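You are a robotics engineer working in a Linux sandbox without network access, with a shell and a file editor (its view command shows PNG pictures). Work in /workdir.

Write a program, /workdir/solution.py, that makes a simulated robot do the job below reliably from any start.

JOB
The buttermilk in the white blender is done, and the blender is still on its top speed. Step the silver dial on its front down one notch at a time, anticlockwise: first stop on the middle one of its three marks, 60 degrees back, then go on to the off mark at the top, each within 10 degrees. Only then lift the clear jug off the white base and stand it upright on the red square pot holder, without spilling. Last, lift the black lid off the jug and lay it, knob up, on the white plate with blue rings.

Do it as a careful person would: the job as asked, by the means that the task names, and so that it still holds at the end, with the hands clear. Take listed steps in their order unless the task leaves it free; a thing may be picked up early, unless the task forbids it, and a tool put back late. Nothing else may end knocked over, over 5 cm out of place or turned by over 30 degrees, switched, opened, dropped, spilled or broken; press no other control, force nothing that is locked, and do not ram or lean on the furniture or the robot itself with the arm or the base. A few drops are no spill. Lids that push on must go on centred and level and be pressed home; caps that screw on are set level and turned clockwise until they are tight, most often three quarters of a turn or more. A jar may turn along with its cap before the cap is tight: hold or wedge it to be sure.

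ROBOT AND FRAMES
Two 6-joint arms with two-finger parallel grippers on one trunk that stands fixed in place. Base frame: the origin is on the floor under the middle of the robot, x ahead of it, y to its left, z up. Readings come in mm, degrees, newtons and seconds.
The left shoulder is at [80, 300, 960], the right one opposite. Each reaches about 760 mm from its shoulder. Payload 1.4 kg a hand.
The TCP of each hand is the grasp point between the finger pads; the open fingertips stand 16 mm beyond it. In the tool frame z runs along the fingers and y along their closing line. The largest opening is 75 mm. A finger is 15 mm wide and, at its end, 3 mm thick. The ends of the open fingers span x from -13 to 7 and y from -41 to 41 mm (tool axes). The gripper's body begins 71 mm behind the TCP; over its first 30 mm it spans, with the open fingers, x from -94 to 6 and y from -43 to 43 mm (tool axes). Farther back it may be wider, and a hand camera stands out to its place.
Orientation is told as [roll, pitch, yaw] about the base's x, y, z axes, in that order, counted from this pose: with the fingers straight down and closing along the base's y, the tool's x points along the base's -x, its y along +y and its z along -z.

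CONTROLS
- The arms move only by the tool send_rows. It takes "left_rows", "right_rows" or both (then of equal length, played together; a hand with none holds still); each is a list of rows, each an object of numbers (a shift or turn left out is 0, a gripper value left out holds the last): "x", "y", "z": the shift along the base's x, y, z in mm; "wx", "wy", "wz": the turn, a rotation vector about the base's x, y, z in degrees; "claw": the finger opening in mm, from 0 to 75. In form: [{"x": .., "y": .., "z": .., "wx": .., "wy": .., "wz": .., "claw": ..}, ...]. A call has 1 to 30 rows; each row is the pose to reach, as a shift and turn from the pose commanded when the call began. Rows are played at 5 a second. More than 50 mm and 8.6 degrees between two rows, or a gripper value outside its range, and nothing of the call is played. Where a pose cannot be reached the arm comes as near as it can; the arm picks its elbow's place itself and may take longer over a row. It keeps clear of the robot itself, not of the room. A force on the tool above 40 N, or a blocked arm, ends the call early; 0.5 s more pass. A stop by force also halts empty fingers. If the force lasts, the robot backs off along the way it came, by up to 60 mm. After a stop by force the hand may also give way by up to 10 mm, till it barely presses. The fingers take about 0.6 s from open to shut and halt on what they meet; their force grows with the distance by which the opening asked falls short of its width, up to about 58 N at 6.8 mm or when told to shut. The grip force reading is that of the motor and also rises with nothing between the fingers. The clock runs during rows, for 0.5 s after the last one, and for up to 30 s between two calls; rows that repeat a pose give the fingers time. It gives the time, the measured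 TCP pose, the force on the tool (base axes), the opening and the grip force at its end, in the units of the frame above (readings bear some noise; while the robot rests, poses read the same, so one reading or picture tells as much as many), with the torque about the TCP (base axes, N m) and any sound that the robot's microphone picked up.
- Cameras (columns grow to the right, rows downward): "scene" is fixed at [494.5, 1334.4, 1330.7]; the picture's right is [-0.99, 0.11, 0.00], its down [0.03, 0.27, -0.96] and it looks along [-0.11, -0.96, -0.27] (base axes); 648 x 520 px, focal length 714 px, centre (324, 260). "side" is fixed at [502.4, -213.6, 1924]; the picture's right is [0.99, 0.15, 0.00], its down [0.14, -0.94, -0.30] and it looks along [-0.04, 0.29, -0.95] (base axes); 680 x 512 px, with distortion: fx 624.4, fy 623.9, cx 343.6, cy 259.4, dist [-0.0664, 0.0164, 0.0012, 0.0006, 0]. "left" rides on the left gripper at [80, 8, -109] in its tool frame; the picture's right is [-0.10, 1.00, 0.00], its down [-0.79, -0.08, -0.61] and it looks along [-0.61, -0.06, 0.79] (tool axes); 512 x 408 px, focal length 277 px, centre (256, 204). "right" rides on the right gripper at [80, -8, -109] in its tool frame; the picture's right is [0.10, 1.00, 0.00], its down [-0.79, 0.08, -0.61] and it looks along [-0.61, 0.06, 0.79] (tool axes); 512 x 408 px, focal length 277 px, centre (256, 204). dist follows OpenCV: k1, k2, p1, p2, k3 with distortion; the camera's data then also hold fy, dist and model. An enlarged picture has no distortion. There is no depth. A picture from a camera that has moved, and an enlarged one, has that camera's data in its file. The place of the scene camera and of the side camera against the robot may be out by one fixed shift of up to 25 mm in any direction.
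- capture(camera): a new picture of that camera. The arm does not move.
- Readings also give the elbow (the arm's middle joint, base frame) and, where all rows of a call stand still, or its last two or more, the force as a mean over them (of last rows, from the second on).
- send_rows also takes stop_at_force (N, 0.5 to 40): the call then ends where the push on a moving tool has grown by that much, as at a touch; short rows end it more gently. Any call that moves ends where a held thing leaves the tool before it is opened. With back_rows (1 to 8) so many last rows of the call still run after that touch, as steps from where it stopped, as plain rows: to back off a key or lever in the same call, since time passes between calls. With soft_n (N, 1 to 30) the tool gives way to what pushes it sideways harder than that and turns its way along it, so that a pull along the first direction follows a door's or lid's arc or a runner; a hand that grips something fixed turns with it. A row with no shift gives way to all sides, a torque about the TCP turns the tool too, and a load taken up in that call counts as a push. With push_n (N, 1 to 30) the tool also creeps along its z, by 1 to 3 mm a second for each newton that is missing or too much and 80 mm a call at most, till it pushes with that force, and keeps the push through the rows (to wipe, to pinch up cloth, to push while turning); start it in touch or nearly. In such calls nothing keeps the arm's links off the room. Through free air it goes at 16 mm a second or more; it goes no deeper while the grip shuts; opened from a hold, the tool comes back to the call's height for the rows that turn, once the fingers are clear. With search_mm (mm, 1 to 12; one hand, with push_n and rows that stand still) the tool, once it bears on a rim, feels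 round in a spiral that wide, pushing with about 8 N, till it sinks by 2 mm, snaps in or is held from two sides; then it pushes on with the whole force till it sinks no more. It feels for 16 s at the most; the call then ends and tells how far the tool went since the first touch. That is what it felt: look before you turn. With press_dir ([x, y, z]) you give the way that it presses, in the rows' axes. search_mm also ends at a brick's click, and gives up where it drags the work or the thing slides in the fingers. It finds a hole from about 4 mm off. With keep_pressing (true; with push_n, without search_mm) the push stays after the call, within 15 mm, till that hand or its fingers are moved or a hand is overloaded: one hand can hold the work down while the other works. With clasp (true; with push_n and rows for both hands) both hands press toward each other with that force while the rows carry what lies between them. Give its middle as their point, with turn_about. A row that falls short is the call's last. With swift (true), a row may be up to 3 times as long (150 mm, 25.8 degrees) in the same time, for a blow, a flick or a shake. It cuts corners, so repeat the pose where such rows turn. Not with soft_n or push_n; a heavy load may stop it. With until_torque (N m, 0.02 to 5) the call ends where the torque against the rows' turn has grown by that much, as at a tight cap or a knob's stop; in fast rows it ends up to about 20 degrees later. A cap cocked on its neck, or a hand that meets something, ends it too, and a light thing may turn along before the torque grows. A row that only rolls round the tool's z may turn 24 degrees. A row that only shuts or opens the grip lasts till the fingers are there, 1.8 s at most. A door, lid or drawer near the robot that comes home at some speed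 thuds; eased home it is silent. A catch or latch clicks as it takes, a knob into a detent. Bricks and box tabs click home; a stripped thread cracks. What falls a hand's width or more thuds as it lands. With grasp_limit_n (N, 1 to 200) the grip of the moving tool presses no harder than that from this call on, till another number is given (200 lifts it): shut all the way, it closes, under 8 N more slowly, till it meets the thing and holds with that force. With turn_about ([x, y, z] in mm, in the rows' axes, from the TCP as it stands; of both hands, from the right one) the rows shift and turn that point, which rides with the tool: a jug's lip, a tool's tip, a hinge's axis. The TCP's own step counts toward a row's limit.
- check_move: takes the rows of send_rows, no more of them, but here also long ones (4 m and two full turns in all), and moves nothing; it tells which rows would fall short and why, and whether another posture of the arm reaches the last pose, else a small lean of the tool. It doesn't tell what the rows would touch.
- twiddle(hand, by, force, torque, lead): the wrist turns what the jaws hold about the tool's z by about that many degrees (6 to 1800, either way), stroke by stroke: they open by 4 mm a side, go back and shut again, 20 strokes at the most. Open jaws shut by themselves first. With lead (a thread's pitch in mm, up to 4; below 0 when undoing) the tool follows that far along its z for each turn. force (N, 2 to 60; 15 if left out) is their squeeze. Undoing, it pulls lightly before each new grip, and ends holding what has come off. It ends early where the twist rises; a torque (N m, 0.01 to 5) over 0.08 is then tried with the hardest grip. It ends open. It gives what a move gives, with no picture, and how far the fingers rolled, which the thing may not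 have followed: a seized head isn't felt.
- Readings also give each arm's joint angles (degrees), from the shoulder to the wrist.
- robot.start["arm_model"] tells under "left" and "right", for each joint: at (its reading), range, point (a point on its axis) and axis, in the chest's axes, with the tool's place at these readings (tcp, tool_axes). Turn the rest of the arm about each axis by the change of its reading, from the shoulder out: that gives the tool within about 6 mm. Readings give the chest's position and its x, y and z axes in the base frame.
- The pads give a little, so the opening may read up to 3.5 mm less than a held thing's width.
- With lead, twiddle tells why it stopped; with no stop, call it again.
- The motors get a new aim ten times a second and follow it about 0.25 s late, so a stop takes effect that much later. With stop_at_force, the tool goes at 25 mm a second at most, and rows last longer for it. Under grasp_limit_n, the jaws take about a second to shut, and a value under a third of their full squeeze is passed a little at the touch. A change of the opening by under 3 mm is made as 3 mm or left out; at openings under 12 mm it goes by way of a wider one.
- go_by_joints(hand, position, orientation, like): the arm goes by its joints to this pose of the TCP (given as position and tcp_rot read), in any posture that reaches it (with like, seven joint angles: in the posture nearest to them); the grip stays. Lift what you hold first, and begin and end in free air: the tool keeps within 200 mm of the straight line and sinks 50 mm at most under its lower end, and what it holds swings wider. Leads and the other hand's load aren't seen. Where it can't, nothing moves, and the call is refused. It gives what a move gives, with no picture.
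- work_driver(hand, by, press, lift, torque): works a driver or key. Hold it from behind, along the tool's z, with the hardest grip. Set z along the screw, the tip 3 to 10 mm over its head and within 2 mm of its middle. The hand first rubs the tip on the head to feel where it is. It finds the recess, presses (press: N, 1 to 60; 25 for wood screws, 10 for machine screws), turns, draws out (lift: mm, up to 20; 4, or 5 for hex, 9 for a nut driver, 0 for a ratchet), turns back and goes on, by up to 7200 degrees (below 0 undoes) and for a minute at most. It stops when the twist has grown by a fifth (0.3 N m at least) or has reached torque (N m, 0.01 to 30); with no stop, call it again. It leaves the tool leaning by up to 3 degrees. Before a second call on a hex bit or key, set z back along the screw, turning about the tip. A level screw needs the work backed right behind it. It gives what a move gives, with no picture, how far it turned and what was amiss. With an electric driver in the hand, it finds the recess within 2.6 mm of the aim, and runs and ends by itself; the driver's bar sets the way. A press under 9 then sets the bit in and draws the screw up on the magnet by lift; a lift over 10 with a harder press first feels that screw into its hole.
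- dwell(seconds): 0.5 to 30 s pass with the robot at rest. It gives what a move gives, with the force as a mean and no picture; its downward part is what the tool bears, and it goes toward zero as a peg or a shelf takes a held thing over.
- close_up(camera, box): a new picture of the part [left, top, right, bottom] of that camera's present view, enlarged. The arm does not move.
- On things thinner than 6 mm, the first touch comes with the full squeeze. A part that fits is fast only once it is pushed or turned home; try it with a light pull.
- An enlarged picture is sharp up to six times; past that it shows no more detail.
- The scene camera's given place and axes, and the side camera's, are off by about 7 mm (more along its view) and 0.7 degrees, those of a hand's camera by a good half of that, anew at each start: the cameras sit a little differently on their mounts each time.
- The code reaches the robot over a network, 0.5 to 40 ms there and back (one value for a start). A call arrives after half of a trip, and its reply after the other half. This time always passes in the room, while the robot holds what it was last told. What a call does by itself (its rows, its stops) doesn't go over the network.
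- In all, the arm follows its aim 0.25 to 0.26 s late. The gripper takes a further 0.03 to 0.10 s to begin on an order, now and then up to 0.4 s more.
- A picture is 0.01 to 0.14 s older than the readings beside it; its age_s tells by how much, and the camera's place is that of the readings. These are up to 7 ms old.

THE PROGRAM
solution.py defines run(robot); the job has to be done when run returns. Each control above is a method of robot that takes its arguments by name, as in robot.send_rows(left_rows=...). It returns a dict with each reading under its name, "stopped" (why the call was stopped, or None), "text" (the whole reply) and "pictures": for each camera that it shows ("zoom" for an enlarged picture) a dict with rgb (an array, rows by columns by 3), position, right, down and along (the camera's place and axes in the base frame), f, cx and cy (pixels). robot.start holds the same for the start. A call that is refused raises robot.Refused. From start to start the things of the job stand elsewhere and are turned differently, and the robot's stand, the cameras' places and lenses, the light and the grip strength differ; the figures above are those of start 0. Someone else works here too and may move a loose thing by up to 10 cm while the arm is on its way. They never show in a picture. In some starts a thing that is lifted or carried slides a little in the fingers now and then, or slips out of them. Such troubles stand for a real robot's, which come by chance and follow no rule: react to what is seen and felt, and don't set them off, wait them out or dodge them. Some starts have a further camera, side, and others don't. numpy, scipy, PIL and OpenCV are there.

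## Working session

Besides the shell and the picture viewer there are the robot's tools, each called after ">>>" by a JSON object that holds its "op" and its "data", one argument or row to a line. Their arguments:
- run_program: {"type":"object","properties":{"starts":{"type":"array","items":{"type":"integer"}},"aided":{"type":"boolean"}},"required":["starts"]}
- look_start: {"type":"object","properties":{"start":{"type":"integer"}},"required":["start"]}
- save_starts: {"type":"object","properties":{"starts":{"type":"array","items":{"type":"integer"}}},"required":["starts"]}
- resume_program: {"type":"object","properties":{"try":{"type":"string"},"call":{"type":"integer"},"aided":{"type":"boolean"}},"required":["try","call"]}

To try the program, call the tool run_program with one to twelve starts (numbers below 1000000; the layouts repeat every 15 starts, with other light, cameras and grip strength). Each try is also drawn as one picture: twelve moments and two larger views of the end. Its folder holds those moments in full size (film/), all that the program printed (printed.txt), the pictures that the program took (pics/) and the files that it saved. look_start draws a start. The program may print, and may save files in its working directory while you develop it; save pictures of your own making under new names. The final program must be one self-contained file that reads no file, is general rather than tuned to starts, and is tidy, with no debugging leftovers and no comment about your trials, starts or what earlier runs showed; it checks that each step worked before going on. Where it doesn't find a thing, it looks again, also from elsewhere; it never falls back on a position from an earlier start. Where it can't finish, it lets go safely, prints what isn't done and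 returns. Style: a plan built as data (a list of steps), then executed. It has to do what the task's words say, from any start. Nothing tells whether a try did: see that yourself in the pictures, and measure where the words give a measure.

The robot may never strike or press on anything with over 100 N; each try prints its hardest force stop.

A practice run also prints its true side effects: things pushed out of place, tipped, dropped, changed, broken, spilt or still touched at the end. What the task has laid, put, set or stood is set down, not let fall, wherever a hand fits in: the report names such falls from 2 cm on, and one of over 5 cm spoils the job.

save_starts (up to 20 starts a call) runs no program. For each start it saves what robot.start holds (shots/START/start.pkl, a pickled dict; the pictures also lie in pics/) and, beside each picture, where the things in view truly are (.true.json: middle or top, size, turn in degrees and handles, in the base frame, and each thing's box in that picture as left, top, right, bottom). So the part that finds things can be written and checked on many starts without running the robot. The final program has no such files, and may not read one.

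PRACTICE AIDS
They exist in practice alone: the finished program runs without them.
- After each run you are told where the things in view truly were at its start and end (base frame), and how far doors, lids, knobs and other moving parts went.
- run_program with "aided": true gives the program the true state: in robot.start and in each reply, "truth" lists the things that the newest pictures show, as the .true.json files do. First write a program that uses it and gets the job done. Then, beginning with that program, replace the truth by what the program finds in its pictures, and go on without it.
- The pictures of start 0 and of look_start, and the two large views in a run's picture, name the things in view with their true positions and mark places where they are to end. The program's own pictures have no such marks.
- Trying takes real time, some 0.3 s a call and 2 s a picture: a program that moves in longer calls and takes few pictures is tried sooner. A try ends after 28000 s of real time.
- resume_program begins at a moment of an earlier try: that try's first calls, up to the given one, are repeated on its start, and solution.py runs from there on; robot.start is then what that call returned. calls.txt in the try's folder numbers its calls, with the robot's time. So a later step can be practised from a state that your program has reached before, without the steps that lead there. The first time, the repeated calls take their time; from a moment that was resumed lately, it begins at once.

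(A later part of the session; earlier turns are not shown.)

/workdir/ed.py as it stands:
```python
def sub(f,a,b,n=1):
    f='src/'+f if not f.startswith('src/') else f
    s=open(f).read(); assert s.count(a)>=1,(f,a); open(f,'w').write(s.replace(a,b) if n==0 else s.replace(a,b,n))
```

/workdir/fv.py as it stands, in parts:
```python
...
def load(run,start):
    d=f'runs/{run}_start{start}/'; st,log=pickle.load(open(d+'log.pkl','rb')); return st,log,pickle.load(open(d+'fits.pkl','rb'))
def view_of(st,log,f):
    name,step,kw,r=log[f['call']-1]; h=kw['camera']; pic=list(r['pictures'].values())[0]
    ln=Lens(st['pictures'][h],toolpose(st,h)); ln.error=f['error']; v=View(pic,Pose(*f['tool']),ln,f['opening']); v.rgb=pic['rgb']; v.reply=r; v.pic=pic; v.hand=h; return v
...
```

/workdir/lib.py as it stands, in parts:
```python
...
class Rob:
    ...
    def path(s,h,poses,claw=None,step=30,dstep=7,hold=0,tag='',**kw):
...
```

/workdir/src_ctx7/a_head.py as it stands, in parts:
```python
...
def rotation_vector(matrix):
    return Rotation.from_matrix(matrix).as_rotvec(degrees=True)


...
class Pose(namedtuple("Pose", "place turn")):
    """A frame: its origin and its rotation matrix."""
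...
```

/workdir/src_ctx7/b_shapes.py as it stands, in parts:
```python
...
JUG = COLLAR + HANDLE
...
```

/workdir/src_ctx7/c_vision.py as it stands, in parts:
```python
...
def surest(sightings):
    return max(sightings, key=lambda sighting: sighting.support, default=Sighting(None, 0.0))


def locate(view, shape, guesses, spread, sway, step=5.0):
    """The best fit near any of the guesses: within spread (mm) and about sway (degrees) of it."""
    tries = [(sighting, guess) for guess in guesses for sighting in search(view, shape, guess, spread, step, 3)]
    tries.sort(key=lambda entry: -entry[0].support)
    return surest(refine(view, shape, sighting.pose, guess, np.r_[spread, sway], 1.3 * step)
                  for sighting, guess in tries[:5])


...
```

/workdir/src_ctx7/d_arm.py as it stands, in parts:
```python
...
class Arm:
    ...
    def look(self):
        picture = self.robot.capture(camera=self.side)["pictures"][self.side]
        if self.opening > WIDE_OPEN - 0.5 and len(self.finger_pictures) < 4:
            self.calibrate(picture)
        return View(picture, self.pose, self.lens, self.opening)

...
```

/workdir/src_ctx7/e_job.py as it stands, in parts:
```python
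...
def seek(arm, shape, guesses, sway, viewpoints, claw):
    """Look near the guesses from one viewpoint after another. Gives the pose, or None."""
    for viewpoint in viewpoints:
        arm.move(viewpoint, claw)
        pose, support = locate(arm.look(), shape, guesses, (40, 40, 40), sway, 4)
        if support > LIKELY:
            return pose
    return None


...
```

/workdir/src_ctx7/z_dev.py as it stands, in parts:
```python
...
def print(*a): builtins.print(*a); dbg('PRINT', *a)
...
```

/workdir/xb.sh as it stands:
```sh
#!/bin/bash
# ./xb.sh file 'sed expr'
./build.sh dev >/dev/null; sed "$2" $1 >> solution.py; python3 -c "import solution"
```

View /workdir/v/a.png

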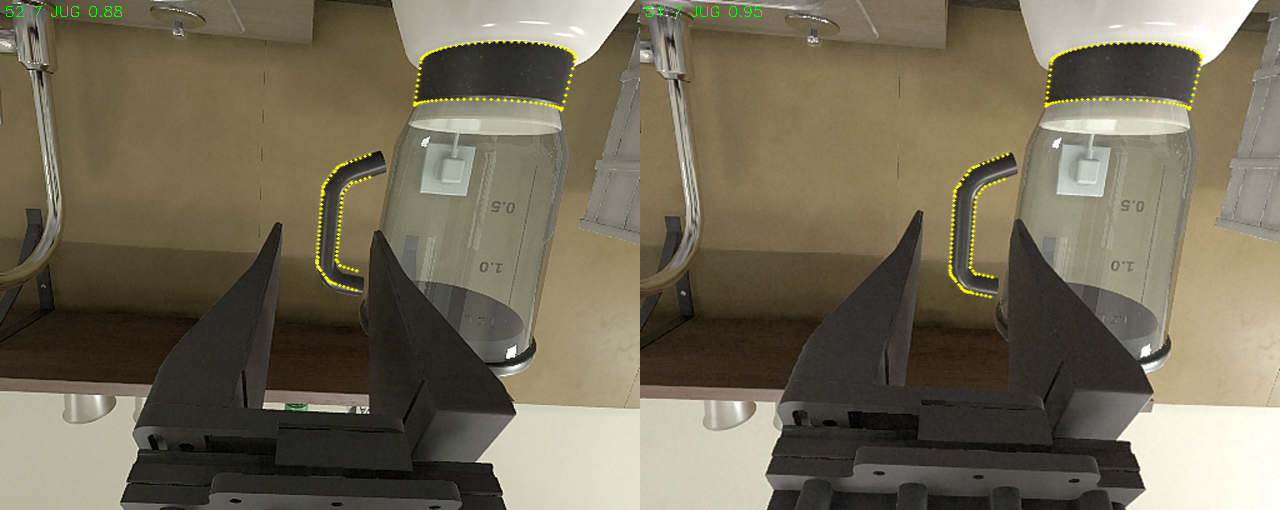

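```bash
cd /workdir && python3 - <<'P'
from fv import *
st,log,fits=load('041','52'); f=[f for f in fits if f['name']=='JUG'][0]; v=view_of(st,log,f)
for g in f['guesses']:
    s=locate(v,JUG,[Pose(*g)],f['spread'],f['sway'],f['step']); print(round(s.support,2),s.pose.place,rotation_vector(s.pose.turn),rotation_vector(g[1]))
    s2=locate(v,JUG,[s.pose],(8,8,8),f['sway'],f['step']); print('   again',round(s2.support,2),s2.pose.place,rotation_vector(s2.pose.turn))
P
python3 - <<'P'
import sys; sys.path.insert(0,'/workdir')
import os; os.chdir('/workdir')
from ed import sub
sub('e_job.py','''        pose, support = locate(arm.look(), shape, guesses, (40, 40, 40), sway, 4)
''','''        view = arm.look()
        pose, support = surest(locate(view, shape, [guess], (40, 40, 40), sway, 4) for guess in guesses)
''')
P
./xb.sh x6.py 's/VARIANTS_/{51:(29,112,0,98,2,(0,0,0)),52:(31,112,0,102,2,(0,0,0)),55:(34,112,0,106,2,(0,0,0)),54:(30,112,-7,100,2,(0,0,0)),56:(30,112,0,100,2,(0,-6,0)),57:(30,112,7,100,2,(0,0,0))}/'
```

```text
0.94 [672.05574446 -57.62354932 964.24436848] [ 1.77010527  0.07682718 -1.12307559] [  2.26835619  -0.91145566 -15.37082482]
   again 0.94 [671.4532593  -58.14394495 964.36388993] [1.48979914 0.04489905 0.26293443]
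0.94 [671.59736963 -58.04487865 964.45490771] [ 1.53077041 -0.12887716  0.52708671] [ 2.36082744 -0.60575855 -0.37309241]
   again 0.93 [671.35267553 -58.26067551 964.42418755] [ 1.43594011 -0.03667316  0.64969599]
0.88 [670.0829418  -58.98607837 964.91110667] [ 1.56692851 -0.34299108 11.9768553 ] [ 2.42627563 -0.29322136 14.62464077]
   again 0.88 [670.22948038 -58.93746386 964.74811009] [ 1.51643942 -0.17823149 11.5523404 ]
```

>>> {"op": "run_program", "data": {
  "starts": [51,52,54,55,56,57],
  "aided": true
}}

```text
start 51: the program ran to its end; ended at 47 s after 47 calls; force stops 0; side effects: mixer jug is still touched; mixer lid does not stay where it was left; picture: runs/042_start51/film.png
truly, at the start (base frame, mm): mixer grinder speed dial middle [577.0, -60.0, 885.0], turned to 120.0 degrees (shut 0.0, open 120.0); blender jug middle [670.0, -85.0, 1053.0], turned -90.0 degrees; pot holder middle [512.0, 119.0, 806.0], turned 0.0 degrees; blender lid middle [670.0, -60.0, 1162.0], turned -90.0 degrees; dinner plate middle [331.0, 369.0, 812.0], turned 0.0 degrees; tongs middle [515.0, 425.0, 815.0], turned -87.0 degrees; chilli middle [450.0, -100.0, 810.0], turned -80.0 degrees; chilli middle [485.0, -100.0, 810.0], turned -88.0 degrees; chilli middle [520.0, -100.0, 810.0], turned -96.0 degrees; cinnamon jar middle [685.0, 305.0, 923.0], turned 180.0 degrees; oil spoon middle [565.0, 500.0, 807.0], turned 82.0 degrees; dish cloth middle [303.0, -3.0, 801.0], its own corners [[224.0, 82.0, 801.0], [219.0, -77.0, 801.0], [378.0, -84.0, 801.0], [383.0, 75.0, 801.0]], 100% lying open; paprika jar middle [690.0, 305.0, 1045.0], turned 180.0 degrees; oil jar middle [722.0, 437.0, 874.0], turned -72.0 degrees; lid middle [722.0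, 437.0, 940.0], turned -72.0 degrees; wooden spatula middle [687.0, 506.0, 869.0], turned -178.0 degrees
truly, at the end (base frame, mm): mixer grinder speed dial middle [577.0, -60.0, 885.0], turned to 120.0 degrees (shut 0.0, open 120.0); blender jug middle [678.0, -106.0, 1115.0], turned -97.0 degrees; pot holder middle [512.0, 119.0, 806.0], turned 0.0 degrees; blender lid middle [691.0, -50.0, 1212.0], turned -97.0 degrees; dinner plate middle [331.0, 369.0, 812.0], turned 0.0 degrees; mixer grinder middle [670.0, -60.0, 875.0], turned -90.0 degrees; rava jar middle [885.0, -60.0, 1414.0], turned -90.0 degrees; paprika jar middle [690.0, 305.0, 1045.0], turned 180.0 degrees; tongs middle [515.0, 425.0, 815.0], turned -87.0 degrees; mixer grinder plug middle [988.0, 50.0, 1030.0], turned -90.0 degrees; mixer grinder cord middle [878.0, 18.0, 872.0]; steel tumbler middle [885.0, -410.0, 1408.0], turned -90.0 degrees; chilli middle [520.0, -100.0, 810.0], turned -96.0 degrees; cinnamon jar middle [685.0, 305.0, 923.0], turned 180.0 degrees; ragi flour jar middle [885.0, 70.0, 1421.0], turned -90.0 degrees; plug middle [922.0, -371.0, 876.0], turned -90.0 degrees
truly, parts that move: mixer grinder speed dial turns from 0 (shut) to 120 (open) degrees: 120 at the start, 120 to 120 on the way, 120 at the end; kitchen scale tare button slides from 0 (shut) to 2 (open) mm: -0 at the start, -0 to -0 on the way, -0 at the end; tap spout turns from 0 (shut) to 60 (open) degrees: 0 at the start, 0 to 0 on the way, 0 at the end
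Done.

start 52: the program ran to its end; ended at 48 s after 45 calls; force stops 0; side effects: mixer jug is still touched; picture: runs/042_start52/film.png
truly, at the start (base frame, mm): mixer grinder speed dial middle [577.0, -60.0, 885.0], turned to 120.0 degrees (shut 0.0, open 120.0); blender jug middle [670.0, -85.0, 1053.0], turned -90.0 degrees; pot holder middle [547.0, 127.0, 806.0], turned 177.0 degrees; blender lid middle [670.0, -60.0, 1162.0], turned -90.0 degrees; dinner plate middle [310.0, 386.0, 812.0], turned 102.0 degrees; tongs middle [515.0, 425.0, 815.0], turned -87.0 degrees; chilli middle [450.0, -100.0, 810.0], turned -80.0 degrees; chilli middle [485.0, -100.0, 810.0], turned -88.0 degrees; chilli middle [520.0, -100.0, 810.0], turned -96.0 degrees; cinnamon jar middle [685.0, 305.0, 923.0], turned 180.0 degrees; oil spoon middle [565.0, 500.0, 807.0], turned 82.0 degrees; lid middle [685.0, 305.0, 957.0], turned 180.0 degrees; top right drawers drawer middle [441.0, 50.0, 688.0], slid to 0.0 (shut 0.0, open 475.0); dish cloth middle [303.0, -3.0, 801.0], its own corners [[224.0, 82.0, 801.0], [219.0, -77.0, 801.0], [378.0, -84.0, 801.0], [383.0, 75.0, 801.0]], 100% lying open; paprika jar middle [690.0, 305.0, 1045.0], turned 180.0 degrees; lid middle [690.0, 305.0, 1079.0], turned 180.0 degrees
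truly, at the end (base frame, mm): mixer grinder speed dial middle [577.0, -60.0, 885.0], turned to 120.0 degrees (shut 0.0, open 120.0); blender jug middle [674.0, -102.0, 1121.0], turned -95.0 degrees; pot holder middle [547.0, 127.0, 806.0], turned 177.0 degrees; blender lid middle [678.0, -44.0, 1218.0], turned -95.0 degrees; dinner plate middle [310.0, 386.0, 812.0], turned 102.0 degrees; mixer grinder middle [670.0, -60.0, 875.0], turned -90.0 degrees; rava jar middle [885.0, -60.0, 1414.0], turned -90.0 degrees; steel tumbler middle [885.0, -300.0, 1408.0], turned -90.0 degrees; lid middle [690.0, 305.0, 1079.0], turned 180.0 degrees; tongs middle [515.0, 425.0, 815.0], turned -87.0 degrees; paprika jar middle [690.0, 305.0, 1045.0], turned 180.0 degrees; lid middle [685.0, 305.0, 957.0], turned 180.0 degrees; mixer grinder plug middle [988.0, 50.0, 1030.0], turned -90.0 degrees; mixer grinder cord middle [878.0, 18.0, 872.0]; steel tumbler middle [885.0, -410.0, 1408.0], turned -90.0 degrees; cinnamon jar middle [685.0, 305.0, 923.0], turned 180.0 degrees
truly, parts that move: mixer grinder speed dial turns from 0 (shut) to 120 (open) degrees: 120 at the start, 120 to 120 on the way, 120 at the end; top right drawers drawer slides from 0 (shut) to 475 (open) mm: 0 at the start, 0 to 0 on the way, 0 at the end; kitchen scale tare button slides from 0 (shut) to 2 (open) mm: -0 at the start, -0 to -0 on the way, -0 at the end
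Done.

start 54: the program ran to its end; ended at 53 s after 50 calls; force stops 0; side effects: mixer jug is still touched; picture: runs/042_start54/film.png
truly, at the start (base frame, mm): mixer grinder speed dial middle [577.0, -60.0, 885.0], turned to 120.0 degrees (shut 0.0, open 120.0); blender jug middle [670.0, -85.0, 1053.0], turned -90.0 degrees; pot holder middle [508.0, 133.0, 806.0], turned 85.0 degrees; blender lid middle [670.0, -60.0, 1162.0], turned -90.0 degrees; dinner plate middle [313.0, 403.0, 812.0], turned 11.0 degrees; tongs middle [515.0, 425.0, 815.0], turned -87.0 degrees; chilli middle [450.0, -100.0, 810.0], turned -80.0 degrees; chilli middle [485.0, -100.0, 810.0], turned -88.0 degrees; chilli middle [520.0, -100.0, 810.0], turned -96.0 degrees; cinnamon jar middle [685.0, 305.0, 923.0], turned 180.0 degrees; oil spoon middle [565.0, 500.0, 807.0], turned 82.0 degrees; lid middle [685.0, 305.0, 957.0], turned 180.0 degrees; dish cloth middle [303.0, -3.0, 801.0], its own corners [[224.0, 82.0, 801.0], [219.0, -77.0, 801.0], [378.0, -84.0, 801.0], [383.0, 75.0, 801.0]], 100% lying open; paprika jar middle [690.0, 305.0, 1045.0], turned 180.0 degrees; lid middle [690.0, 305.0, 1079.0], turned 180.0 degrees; oil jar middle [722.0, 437.0, 874.0], turned -72.0 degrees
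truly, at the end (base frame, mm): mixer grinder speed dial middle [577.0, -60.0, 885.0], turned to 120.0 degrees (shut 0.0, open 120.0); blender jug middle [680.0, -101.0, 1117.0], turned -97.0 degrees; pot holder middle [508.0, 133.0, 806.0], turned 85.0 degrees; blender lid middle [684.0, -44.0, 1215.0], turned -97.0 degrees; dinner plate middle [313.0, 403.0, 812.0], turned 11.0 degrees; mixer grinder drive middle [670.0, -60.0, 946.0], turned to 133485.5 degrees (shut 0.0, open 180.0); mixer grinder middle [670.0, -60.0, 875.0], turned -90.0 degrees; lid middle [690.0, 305.0, 1079.0], turned 180.0 degrees; paprika jar middle [690.0, 305.0, 1045.0], turned 180.0 degrees; tongs middle [515.0, 425.0, 815.0], turned -87.0 degrees; lid middle [685.0, 305.0, 957.0], turned 180.0 degrees; mixer grinder plug middle [988.0, 50.0, 1030.0], turned -90.0 degrees; mixer grinder cord middle [878.0, 18.0, 872.0]; chilli middle [520.0, -100.0, 810.0], turned -96.0 degrees; steel tumbler middle [885.0, -410.0, 1408.0], turned -90.0 degrees; cinnamon jar middle [685.0, 305.0, 923.0], turned 180.0 degrees
truly, parts that move: mixer grinder speed dial turns from 0 (shut) to 120 (open) degrees: 120 at the start, 120 to 120 on the way, 120 at the end; kitchen scale tare button slides from 0 (shut) to 2 (open) mm: -0 at the start, -0 to -0 on the way, -0 at the end; tap spout turns from 0 (shut) to 60 (open) degrees: 0 at the start, 0 to 0 on the way, 0 at the end; mixer grinder drive turns from 0 (shut) to 180 (open) degrees: 133486 at the start, 133486 to 133486 on the way, 133486 at the end
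Done.

start 55: the program ran to its end; ended at 48 s after 48 calls; force stops 0; side effects: mixer jug is still touched; picture: runs/042_start55/film.png
truly, at the start (base frame, mm): mixer grinder speed dial middle [577.0, -60.0, 885.0], turned to 120.0 degrees (shut 0.0, open 120.0); blender jug middle [670.0, -85.0, 1053.0], turned -90.0 degrees; pot holder middle [521.0, 151.0, 806.0], turned 91.0 degrees; blender lid middle [670.0, -60.0, 1162.0], turned -90.0 degrees; dinner plate middle [319.0, 403.0, 812.0], turned -177.0 degrees; tongs middle [515.0, 425.0, 815.0], turned -87.0 degrees; chilli middle [450.0, -100.0, 810.0], turned -80.0 degrees; chilli middle [485.0, -100.0, 810.0], turned -88.0 degrees; chilli middle [520.0, -100.0, 810.0], turned -96.0 degrees; cinnamon jar middle [685.0, 305.0, 923.0], turned 180.0 degrees; oil spoon middle [565.0, 500.0, 807.0], turned 82.0 degrees; lid middle [685.0, 305.0, 957.0], turned 180.0 degrees; dish cloth middle [303.0, -3.0, 801.0], its own corners [[224.0, 82.0, 801.0], [219.0, -77.0, 801.0], [378.0, -84.0, 801.0], [383.0, 75.0, 801.0]], 100% lying open; paprika jar middle [690.0, 305.0, 1045.0], turned 180.0 degrees; lid middle [690.0, 305.0, 1079.0], turned 180.0 degrees; oil jar middle [722.0, 437.0, 874.0], turned -72.0 degrees
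truly, at the end (base frame, mm): mixer grinder speed dial middle [577.0, -60.0, 885.0], turned to 120.0 degrees (shut 0.0, open 120.0); blender jug middle [676.0, -103.0, 1126.0], turned -96.0 degrees; pot holder middle [521.0, 151.0, 806.0], turned 91.0 degrees; blender lid middle [679.0, -53.0, 1226.0], turned -96.0 degrees; dinner plate middle [319.0, 403.0, 812.0], turned -177.0 degrees; cumin jar middle [885.0, -180.0, 1399.0], turned -90.0 degrees; mixer grinder middle [670.0, -60.0, 875.0], turned -90.0 degrees; rava jar middle [885.0, -60.0, 1414.0], turned -90.0 degrees; steel tumbler middle [885.0, -300.0, 1408.0], turned -90.0 degrees; lid middle [885.0, -180.0, 1431.0], turned -90.0 degrees; lid middle [690.0, 305.0, 1079.0], turned 180.0 degrees; tongs middle [515.0, 425.0, 815.0], turned -87.0 degrees; paprika jar middle [690.0, 305.0, 1045.0], turned 180.0 degrees; lid middle [685.0, 305.0, 957.0], turned 180.0 degrees; lid middle [885.0, -60.0, 1461.0], turned -90.0 degrees; mixer grinder plug middle [988.0, 50.0, 1030.0], turned -90.0 degrees
truly, parts that move: mixer grinder speed dial turns from 0 (shut) to 120 (open) degrees: 120 at the start, 120 to 120 on the way, 120 at the end; kitchen scale tare button slides from 0 (shut) to 2 (open) mm: -0 at the start, -0 to -0 on the way, -0 at the end
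Done.

start 56: the program ran to its end; ended at 50 s after 48 calls; force stops 0; side effects: mixer jug is still touched; picture: runs/042_start56/film.png
truly, at the start (base frame, mm): mixer grinder speed dial middle [577.0, -60.0, 885.0], turned to 120.0 degrees (shut 0.0, open 120.0); blender jug middle [670.0, -85.0, 1053.0], turned -90.0 degrees; pot holder middle [480.0, 100.0, 806.0], turned -90.0 degrees; blender lid middle [670.0, -60.0, 1162.0], turned -90.0 degrees; dinner plate middle [334.0, 324.0, 812.0], turned 87.0 degrees; tongs middle [515.0, 425.0, 815.0], turned -87.0 degrees; chilli middle [450.0, -100.0, 810.0], turned -80.0 degrees; chilli middle [485.0, -100.0, 810.0], turned -88.0 degrees; chilli middle [520.0, -100.0, 810.0], turned -96.0 degrees; cinnamon jar middle [685.0, 305.0, 923.0], turned 180.0 degrees; oil spoon middle [565.0, 500.0, 807.0], turned 82.0 degrees; lid middle [685.0, 305.0, 957.0], turned 180.0 degrees; top right drawers drawer middle [441.0, 50.0, 688.0], slid to 0.0 (shut 0.0, open 475.0); dish cloth middle [303.0, -3.0, 801.0], its own corners [[224.0, 82.0, 801.0], [219.0, -77.0, 801.0], [378.0, -84.0, 801.0], [383.0, 75.0, 801.0]], 100% lying open; paprika jar middle [690.0, 305.0, 1045.0], turned 180.0 degrees; lid middle [690.0, 305.0, 1079.0], turned 180.0 degrees
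truly, at the end (base frame, mm): mixer grinder speed dial middle [577.0, -60.0, 885.0], turned to 120.0 degrees (shut 0.0, open 120.0); blender jug middle [653.0, -100.0, 1127.0], turned -87.0 degrees; pot holder middle [480.0, 100.0, 806.0], turned -90.0 degrees; blender lid middle [643.0, -54.0, 1229.0], turned -87.0 degrees; dinner plate middle [334.0, 324.0, 812.0], turned 87.0 degrees; mixer grinder drive middle [670.0, -60.0, 946.0], turned to 127845.5 degrees (shut 0.0, open 180.0); mixer grinder middle [670.0, -60.0, 875.0], turned -90.0 degrees; steel tumbler middle [885.0, -300.0, 1408.0], turned -90.0 degrees; lid middle [690.0, 305.0, 1079.0], turned 180.0 degrees; paprika jar middle [690.0, 305.0, 1045.0], turned 180.0 degrees; tongs middle [515.0, 425.0, 815.0], turned -87.0 degrees; lid middle [685.0, 305.0, 957.0], turned 180.0 degrees; mixer grinder plug middle [988.0, 50.0, 1030.0], turned -90.0 degrees; steel tumbler middle [885.0, -410.0, 1408.0], turned -90.0 degrees; chilli middle [520.0, -100.0, 810.0], turned -96.0 degrees; cinnamon jar middle [685.0, 305.0, 923.0], turned 180.0 degrees
truly, parts that move: mixer grinder speed dial turns from 0 (shut) to 120 (open) degrees: 120 at the start, 120 to 120 on the way, 120 at the end; top right drawers drawer slides from 0 (shut) to 475 (open) mm: 0 at the start, 0 to 0 on the way, 0 at the end; kitchen scale tare button slides from 0 (shut) to 2 (open) mm: -0 at the start, -0 to -0 on the way, -0 at the end; tap spout turns from 0 (shut) to 60 (open) degrees: 0 at the start, 0 to 0 on the way, 0 at the end; mixer grinder drive turns from 0 (shut) to 180 (open) degrees: 127846 at the start, 127846 to 127846 on the way, 127846 at the end
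Done.

start 57: the program ran to its end; ended at 40 s after 41 calls; force stops 0; side effects: mixer jug tipped; spilled 144 ml or g; mixer jug was dropped, not set down; something was spilt; picture: runs/042_start57/film.png
truly, at the start (base frame, mm): mixer grinder speed dial middle [577.0, -60.0, 885.0], turned to 120.0 degrees (shut 0.0, open 120.0); blender jug middle [670.0, -85.0, 1053.0], turned -90.0 degrees; pot holder middle [479.0, 63.0, 806.0], turned 100.0 degrees; blender lid middle [670.0, -60.0, 1162.0], turned -90.0 degrees; dinner plate middle [309.0, 328.0, 812.0], turned -83.0 degrees; tongs middle [515.0, 425.0, 815.0], turned -87.0 degrees; chilli middle [450.0, -100.0, 810.0], turned -80.0 degrees; chilli middle [485.0, -100.0, 810.0], turned -88.0 degrees; chilli middle [520.0, -100.0, 810.0], turned -96.0 degrees; cinnamon jar middle [685.0, 305.0, 923.0], turned 180.0 degrees; oil spoon middle [565.0, 500.0, 807.0], turned 82.0 degrees; lid middle [685.0, 305.0, 957.0], turned 180.0 degrees; top right drawers drawer middle [441.0, 50.0, 688.0], slid to 0.0 (shut 0.0, open 475.0); dish cloth middle [303.0, -3.0, 801.0], its own corners [[224.0, 82.0, 801.0], [219.0, -77.0, 801.0], [378.0, -84.0, 801.0], [383.0, 75.0, 801.0]], 100% lying open; paprika jar middle [690.0, 305.0, 1045.0], turned 180.0 degrees; lid middle [690.0, 305.0, 1079.0], turned 180.0 degrees
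truly, at the end (base frame, mm): mixer grinder speed dial middle [578.0, -61.0, 885.0], turned to 120.0 degrees (shut 0.0, open 120.0); blender jug middle [867.0, -119.0, 864.0], turned -54.0 degrees; pot holder middle [479.0, 63.0, 806.0], turned 100.0 degrees; blender lid middle [953.0, -16.0, 865.0], turned -141.0 degrees; dinner plate middle [309.0, 328.0, 812.0], turned -83.0 degrees; lid middle [885.0, -180.0, 1431.0], turned -90.0 degrees; rava jar middle [885.0, -60.0, 1414.0], turned -90.0 degrees; steel tumbler middle [885.0, -300.0, 1408.0], turned -90.0 degrees; lid middle [885.0, -60.0, 1461.0], turned -90.0 degrees; mixer grinder drive middle [670.0, -59.0, 946.0], turned to 125145.5 degrees (shut 0.0, open 180.0); steel tumbler middle [885.0, -410.0, 1408.0], turned -90.0 degrees; ragi flour jar middle [885.0, 70.0, 1421.0], turned -90.0 degrees; lid middle [690.0, 305.0, 1079.0], turned 180.0 degrees; paprika jar middle [690.0, 305.0, 1045.0], turned 180.0 degrees; tongs middle [515.0, 425.0, 815.0], turned -87.0 degrees; lid middle [685.0, 305.0, 957.0], turned 180.0 degrees
truly, parts that move: mixer grinder speed dial turns from 0 (shut) to 120 (open) degrees: 120 at the start, 120 to 120 on the way, 120 at the end; top right drawers drawer slides from 0 (shut) to 475 (open) mm: 0 at the start, 0 to 0 on the way, 0 at the end; kitchen scale tare button slides from 0 (shut) to 2 (open) mm: -0 at the start, -0 to -0 on the way, -0 at the end; mixer grinder drive turns from 0 (shut) to 180 (open) degrees: 125146 at the start, 125146 to 125146 on the way, 125146 at the end
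Done.
```

```bash
cd /workdir && grep -hE "^X|PRINT|cwd" runs/042_start*/dbg.txt | grep -vE "up20|up45|up90|Done" | cut -c1-200
```

```text
X --- depth 29 z 112 yaw 0 pitch 98 force 2 lean (0, 0, 0)
X grip    [28] tilt 0 rel lean [0. 0.] yaw 0 low z 950 tcp [  21. -110.  138.] w 14.9 g 5.6 rot [  1. -10.  -0.]
X up70    [36] tilt 14 rel lean [-13.   6.] yaw -4 low z 959 tcp [  16. -111.  146.] w 28.7 g 10.3 rot [ 3. -9. -0.]
X up110   [41] tilt 18 rel lean [-16.   7.] yaw -8 low z 989 tcp [  16. -109.  146.] w 32.5 g 6.5 rot [ 3. -8. -0.]
X shaken  [47] tilt 18 rel lean [-17.   5.] yaw -8 low z 994 tcp [  17. -109.  145.] w 34.9 g 7.4 rot [  4. -10.  -1.]
X --- depth 31 z 112 yaw 0 pitch 102 force 2 lean (0, 0, 0)
X grip    [26] tilt 0 rel lean [0. 0.] yaw 0 low z 950 tcp [  29. -108.  127.] w 14.3 g 6.0 rot [  2. -12.   1.]
X up70    [34] tilt 14 rel lean [-14.   3.] yaw -1 low z 956 tcp [  28. -108.  136.] w 29.4 g 8.1 rot [  5. -11.   1.]
X up110   [39] tilt 15 rel lean [-15.   3.] yaw -1 low z 992 tcp [  27. -108.  136.] w 31.0 g 6.1 rot [  5. -11.   1.]
X shaken  [45] tilt 18 rel lean [-18.   1.] yaw -5 low z 1000 tcp [  28. -107.  131.] w 32.5 g 5.6 rot [  5. -13.  -0.]
X --- depth 30 z 112 yaw -7 pitch 100 force 2 lean (0, 0, 0)
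X grip    [31] tilt 0 rel lean [0. 0.] yaw 1 low z 950 tcp [  35. -113.  112.] w 14.9 g 6.0 rot [ 1. -8. -6.]
X up70    [39] tilt 15 rel lean [-15.   2.] yaw -4 low z 952 tcp [  35. -110.  119.] w 29.4 g 7.1 rot [ 4. -6. -6.]
X up110   [44] tilt 16 rel lean [-15.   2.] yaw -4 low z 991 tcp [  34. -110.  119.] w 30.4 g 6.1 rot [ 4. -6. -6.]
X shaken  [50] tilt 17 rel lean [-17.   0.] yaw -7 low z 996 tcp [  34. -107.  115.] w 31.4 g 6.4 rot [ 4. -8. -6.]
X --- depth 34 z 112 yaw 0 pitch 106 force 2 lean (0, 0, 0)
X grip    [29] tilt 0 rel lean [0. 0.] yaw 0 low z 950 tcp [  31. -110.  132.] w 14.2 g 5.6 rot [  0. -16.   0.]
X up70    [37] tilt 13 rel lean [-13.   3.] yaw -1 low z 955 tcp [  29. -112.  140.] w 28.6 g 6.6 rot [  3. -15.   0.]
X up110   [42] tilt 13 rel lean [-13.   3.] yaw -2 low z 996 tcp [  29. -111.  140.] w 28.8 g 5.5 rot [  3. -15.  -0.]
X shaken  [48] tilt 14 rel lean [-14.   0.] yaw -6 low z 1008 tcp [  29. -107.  138.] w 30.2 g 5.6 rot [  3. -18.  -0.]
X --- depth 30 z 112 yaw 0 pitch 100 force 2 lean (0, -6, 0)
X grip    [29] tilt 0 rel lean [0. 0.] yaw 0 low z 950 tcp [  26. -110.  128.] w 14.3 g 6.0 rot [ -0. -10.  -1.]
X up70    [37] tilt 11 rel lean [-11.   4.] yaw 7 low z 967 tcp [  24. -114.  137.] w 25.9 g 5.6 rot [  2. -16.  -1.]
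X up110   [42] tilt 11 rel lean [-11.   4.] yaw 6 low z 1006 tcp [  25. -114.  137.] w 25.9 g 5.6 rot [  2. -16.  -1.]
X shaken  [48] tilt 12 rel lean [-11.   1.] yaw 4 low z 1011 tcp [  24. -112.  135.] w 27.0 g 6.2 rot [  3. -18.  -2.]
X --- depth 30 z 112 yaw 7 pitch 100 force 2 lean (0, 0, 0)
X grip    [29] tilt 0 rel lean [0. 0.] yaw 0 low z 950 tcp [  29. -107.  120.] w 14.7 g 3.4 rot [-1. -9.  7.]
X up70    [37] tilt 27 rel lean [-20.  17.] yaw -14 low z 946 tcp [  18. -107.  141.] w 32.2 g 6.3 rot [  4. -10.   7.]
X stop nd): the held thing left the tool; the commanded p
```

```bash
cd /workdir && ls && wc -l src/* && cat build.sh && cat src/a_head.py src/b_shapes.py
```

```text
acc.py
build.sh
bundle.py
cal.py
dv.py
e1.py
e10.py
e11.py
e12.py
e13.py
e14.py
e15.py
e16.py
e17.py
e2.py
e3.py
e4.py
e5.py
e6.py
e7.py
e8.py
e9.py
ed.py
exp.py
fv.py
ih.py
jl.py
k1.py
ld.py
lib.py
m1.py
m10.py
m11.py
m12.py
m13.py
m14.py
m15.py
m16.py
m2.py
m3.py
m4.py
m5.py
m6.py
m7.py
m8.py
m9.py
mk.sh
mont.py
off.py
ov.py
pics
pv.py
res.py
runs
sh.py
shots
solution.py
src
src_ctx4
src_ctx5
src_ctx6
src_ctx7
start0
summ.py
sup.py
t1.py
t2.py
t3.py
t4.py
t5.py
t6.py
tl.py
v
x1.py
x2.py
x3.py
x4.py
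x5.py
x6.py
x7.py
xb.sh
  112 src/a_head.py
  111 src/b_shapes.py
  177 src/c_vision.py
  160 src/d_arm.py
  574 src/e_job.py
   80 src/z_dev.py
 1214 total
#!/bin/bash
# ./build.sh [dev]
cd /workdir
python3 - "$1" <<'P'
import glob,sys
files=sorted(glob.glob('src/[a-y]*.py'))+(['src/z_dev.py'] if sys.argv[1]=='dev' else [])
open('solution.py','w').write('\n\n\n'.join(open(f).read().strip('\n') for f in files)+'\n')
P
python3 -c "import solution" && wc -l solution.py
"""Switch the blender off, stand its jug on the pot holder and lay the lid on the plate.

Things are found by fitting their known outlines to the hand cameras' pictures. The arms are
soft and their readings are off by some degrees, so each grasp is aimed from close by, each
setting down is watched by the other hand's camera, and heights are found by touch.
Lengths are in mm and angles in degrees.
"""
from collections import namedtuple
from itertools import product

import cv2
import numpy as np
from scipy.ndimage import map_coordinates
from scipy.spatial.transform import Rotation

UP = np.array([0.0, 0.0, 1.0])
FINGERS_DOWN = np.diag([-1.0, 1.0, -1.0])


class Trouble(Exception):
    """A step could not be finished."""


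def require(condition, complaint):
    if not condition:
        raise Trouble(complaint)


# ---------------------------------------------------------------- geometry

def unit(vector):
    return np.asarray(vector, float) / np.linalg.norm(vector)


def rotation(vector):
    return Rotation.from_rotvec(np.asarray(vector, float), degrees=True).as_matrix()


def rotation_vector(matrix):
    return Rotation.from_matrix(matrix).as_rotvec(degrees=True)


def yawed(angle):
    return rotation(UP * angle)


def heading(vector):
    return np.degrees(np.arctan2(vector[1], vector[0]))


def level(vector):
    return np.array([vector[0], vector[1], 0.0])


def tool_turn(roll, pitch, yaw):
    return Rotation.from_euler("xyz", [roll, pitch, yaw], degrees=True).as_matrix() @ FINGERS_DOWN


def tool_angles(turn):
    return Rotation.from_matrix(turn @ FINGERS_DOWN.T).as_euler("xyz", degrees=True)


class Pose(namedtuple("Pose", "place turn")):
    """A frame: its origin and its rotation matrix."""

    def at(self, points):
        return np.asarray(points, float) @ self.turn.T + self.place

    def own(self, points):
        return (np.asarray(points, float) - self.place) @ self.turn

    def carrying(self, inner):
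        """A pose given in this frame, in the terms of the outer one."""
        return Pose(self.at(inner.place), self.turn @ inner.turn)

    def seeing(self, outer):
        return Pose(self.own(outer.place), self.turn.T @ outer.turn)

    def moved(self, shift=(0, 0, 0), spin=(0, 0, 0)):
        return Pose(self.place + np.asarray(shift, float), rotation(spin) @ self.turn)

    def swung(self, pivot, spin):
        swing = rotation(spin)
        return Pose(pivot + swing @ (self.place - pivot), swing @ self.turn)

    def gap_to(self, other):
        return other.place - self.place, rotation_vector(other.turn @ self.turn.T)

    def path_to(self, other, longest, widest):
        """Even steps to the other pose, none longer or turning wider than this."""
        shift, spin = self.gap_to(other)
        count = int(max(np.linalg.norm(shift) / longest, np.linalg.norm(spin) / widest)) + 1
        return [self.moved(shift * share, spin * share) for share in np.arange(1, count + 1) / count]


def upright(place, yaw=0.0):
    return Pose(np.asarray(place, float), yawed(yaw))


def lean_of(pose):
    """The rotation vector that takes the vertical to the pose's z axis."""
    across = np.cross(UP, pose.turn[:, 2])
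    return across / np.sinc(np.arccos(min(1.0, pose.turn[2, 2])) / np.pi) * 180 / np.pi


def stood_up(pose, radius):
    """A leaning thing, tipped back over the lowest edge of its round foot."""
    lean = lean_of(pose)
    edge = pose.place + radius * np.cross(lean, pose.turn[:, 2]) / max(np.linalg.norm(lean), 1e-6)
    return pose.swung(edge, -lean)


# ---------------------------------------------------------------- shapes

LIGHT, WHITE, RED = 0, 1, 2

# A convex piece of a thing. sign: +1 where it is lighter (or redder) than what lies round it.
# kind: a "solid" hides other solids' edges, a "mark" lies on a surface, a "band" is the near
# side of an upright cylinder. keep picks the outline points that count.
Part = namedtuple("Part", "points sign layer kind keep", defaults=(LIGHT, "solid", None))


def lathe(*profile):
    """Points of a body of revolution about z, from (radius, height) pairs."""
    angles = np.linspace(0, 2 * np.pi, 64, endpoint=False)
    return np.concatenate([np.c_[radius * np.cos(angles), radius * np.sin(angles), np.full(64, height)]
                           for radius, height in profile])


def rod(start, end, radius):
    ball = lathe(*((radius * np.cos(a), radius * np.sin(a)) for a in np.linspace(-1.3, 1.3, 7)))[::4]
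    return np.r_[ball + start, ball + end]


def dark_band(radius, bottom, top, keep=None):
    return Part(np.array([[radius, 0, bottom], [radius, 0, top]], float), -1, kind="band", keep=keep)


def rounded_square(half, corner, height):
    ring = lathe((corner, height))
    return ring + (half - corner) * np.sign(ring) * [1, 1, 0]


def finger(side, opening, root):
    """A finger in the tool frame, from its tip back to root: (z, far edge's x, thickness)."""
    z, x, thickness = root
    corners = [(6.5, 0, 16), (-6.7, 0, 16), (6.5, 2.6, 16), (-6.7, 2.6, 16),
               (6.5, 0, z), (x, 0, z), (6.5, thickness, z)]
    return (np.array(corners) + [0, opening / 2, 0]) * [1, side, 1]


def fingertips(opening):
    def near_tip(points):
        return (points[:, 2] > -10) | ((points[:, 2] > -30) & (np.abs(points[:, 1]) < opening / 2 + 0.5))
    return [Part(finger(side, opening, (-34, -40.8, 11.7)), -1, keep=near_tip) for side in (1, -1)]


GRIPPER_BODY = np.array(list(product((-60, 6), (-60, 60), (-66, -100))), float)
HAND_CORNERS = np.array([(0, -27, 16), (0, 27, 16), (0, -45, -70), (0, 45, -70), (95, -30, -110), (95, 15, -110)])
FINGER_CORNER = np.array([6.5, 0, 16])


class Lens:
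    """A hand camera in its tool frame; error is how far it truly sits from its given place."""

    def __init__(self, picture, tool):
        self.place = tool.own(picture["position"])
        self.axes = np.array([picture["right"], picture["down"], picture["along"]]) @ tool.turn
        self.focal = picture["f"]
        self.centre = np.array([picture["cx"], picture["cy"]])
        self.size = np.array(picture["rgb"].shape[1::-1])
        self.error = np.zeros(3)

    def project(self, points):
        local = (points - self.place - self.error) @ self.axes.T
        return self.focal * local[..., :2] / np.maximum(local[..., 2:], 1.0) + self.centre

    def mask(self, opening):
        mask = np.zeros(self.size[::-1], np.uint8)
        if opening is not None:
            for piece in [finger(side, opening, (-66, -63, 23)) for side in (1, -1)] + [GRIPPER_BODY]:
                cv2.fillConvexPoly(mask, cv2.convexHull(self.project(piece).astype(np.int32)), 1)
        return cv2.dilate(mask, np.ones((13, 13), np.uint8)) > 0


# Each thing's own frame stands on the middle of its foot. The blender's dial faces -x, and the
# jug's handle points to -y.
DIAL_AXIS = unit([1, 0, -0.06])
DIAL = Pose(np.array([-81.5, 0, 84.4]), np.array([np.cross([0, 1, 0], -DIAL_AXIS), [0, 1, 0], -DIAL_AXIS]).T)
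BLADE_HEIGHT = 24
BASE_RADIUS, BASE_HEIGHT = 85, 150
DISC = [Part(DIAL.at(lathe((35.8, 0), (35.8, -5))), -1, kind="mark")]
BLENDER = DISC + [Part(lathe((85, 12), (84.4, 40), (81.8, 90), (77.4, 115), (61, 149)), 1, WHITE,
                       keep=lambda points: points[:, 2] < 143)]

HANDLE_LINE = [(0, -74, 77.5), (0, -99, 88.8), (0, -108, 102.5), (0, -108, 168), (0, -99, 178.3), (0, -78, 182)]
HANDLE_GRIP = np.array([0, -108, 116.0])
HANDLE = [Part(rod(start, end, 8.7), -1, keep=lambda points: points[:, 1] < -77)
          for start, end in zip(HANDLE_LINE, HANDLE_LINE[1:])]
HANDLE_BEND = [part._replace(keep=lambda points: (points[:, 1] < -77) & (points[:, 2] < 145)) for part in HANDLE[:3]]
COLLAR = [dark_band(50, 0, 31.5)]
JUG = COLLAR + HANDLE
JUG_MASS_CENTRE = np.array([0, -8, 88.0])
LID_SEAT = 193

KNOB_FOOT = 28
CAP = Part(lathe((73.5, 13), (73.5, 22), (70.5, 25), (25, KNOB_FOOT)), -1)
KNOB = Part(lathe((25, KNOB_FOOT), (25, 36), (22, 39)), -1)
PLUG = Part(lathe((62, 0), (63, 12)), -1)
LID = [CAP, KNOB, dark_band(73.5, 13, 22, keep=lambda points: points[:, 2] > 21.9), dark_band(25, KNOB_FOOT, 36)]
# Over the plate only the lid's lower edge shows against white; on it, that edge is lost in shadow.
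LID_FOOT = [CAP._replace(keep=lambda points: points[:, 2] < 21), PLUG]
LID_TOP = [CAP._replace(keep=lambda points: points[:, 2] > 21), KNOB]
# The hand that holds the jug sees its handle and, through the glass, its lid. The origin is the point gripped.
HELD_JUG = ([Part(part.points - HANDLE_GRIP, -1, keep=lambda points: points[:, 1] < 31) for part in HANDLE]
            + [Part(part.points - HANDLE_GRIP + LID_SEAT * UP, -1) for part in (CAP, PLUG)])

POT_HOLDER = [Part(np.r_[rounded_square(73, 34.5, 4), rounded_square(73, 34.5, 7)], 1, RED)]
POT_HOLDER_TOP = 11
PLATE = [Part(lathe((130, 22.4), (130, 24)), 1, WHITE)]
PLATE_WELL = 4
```

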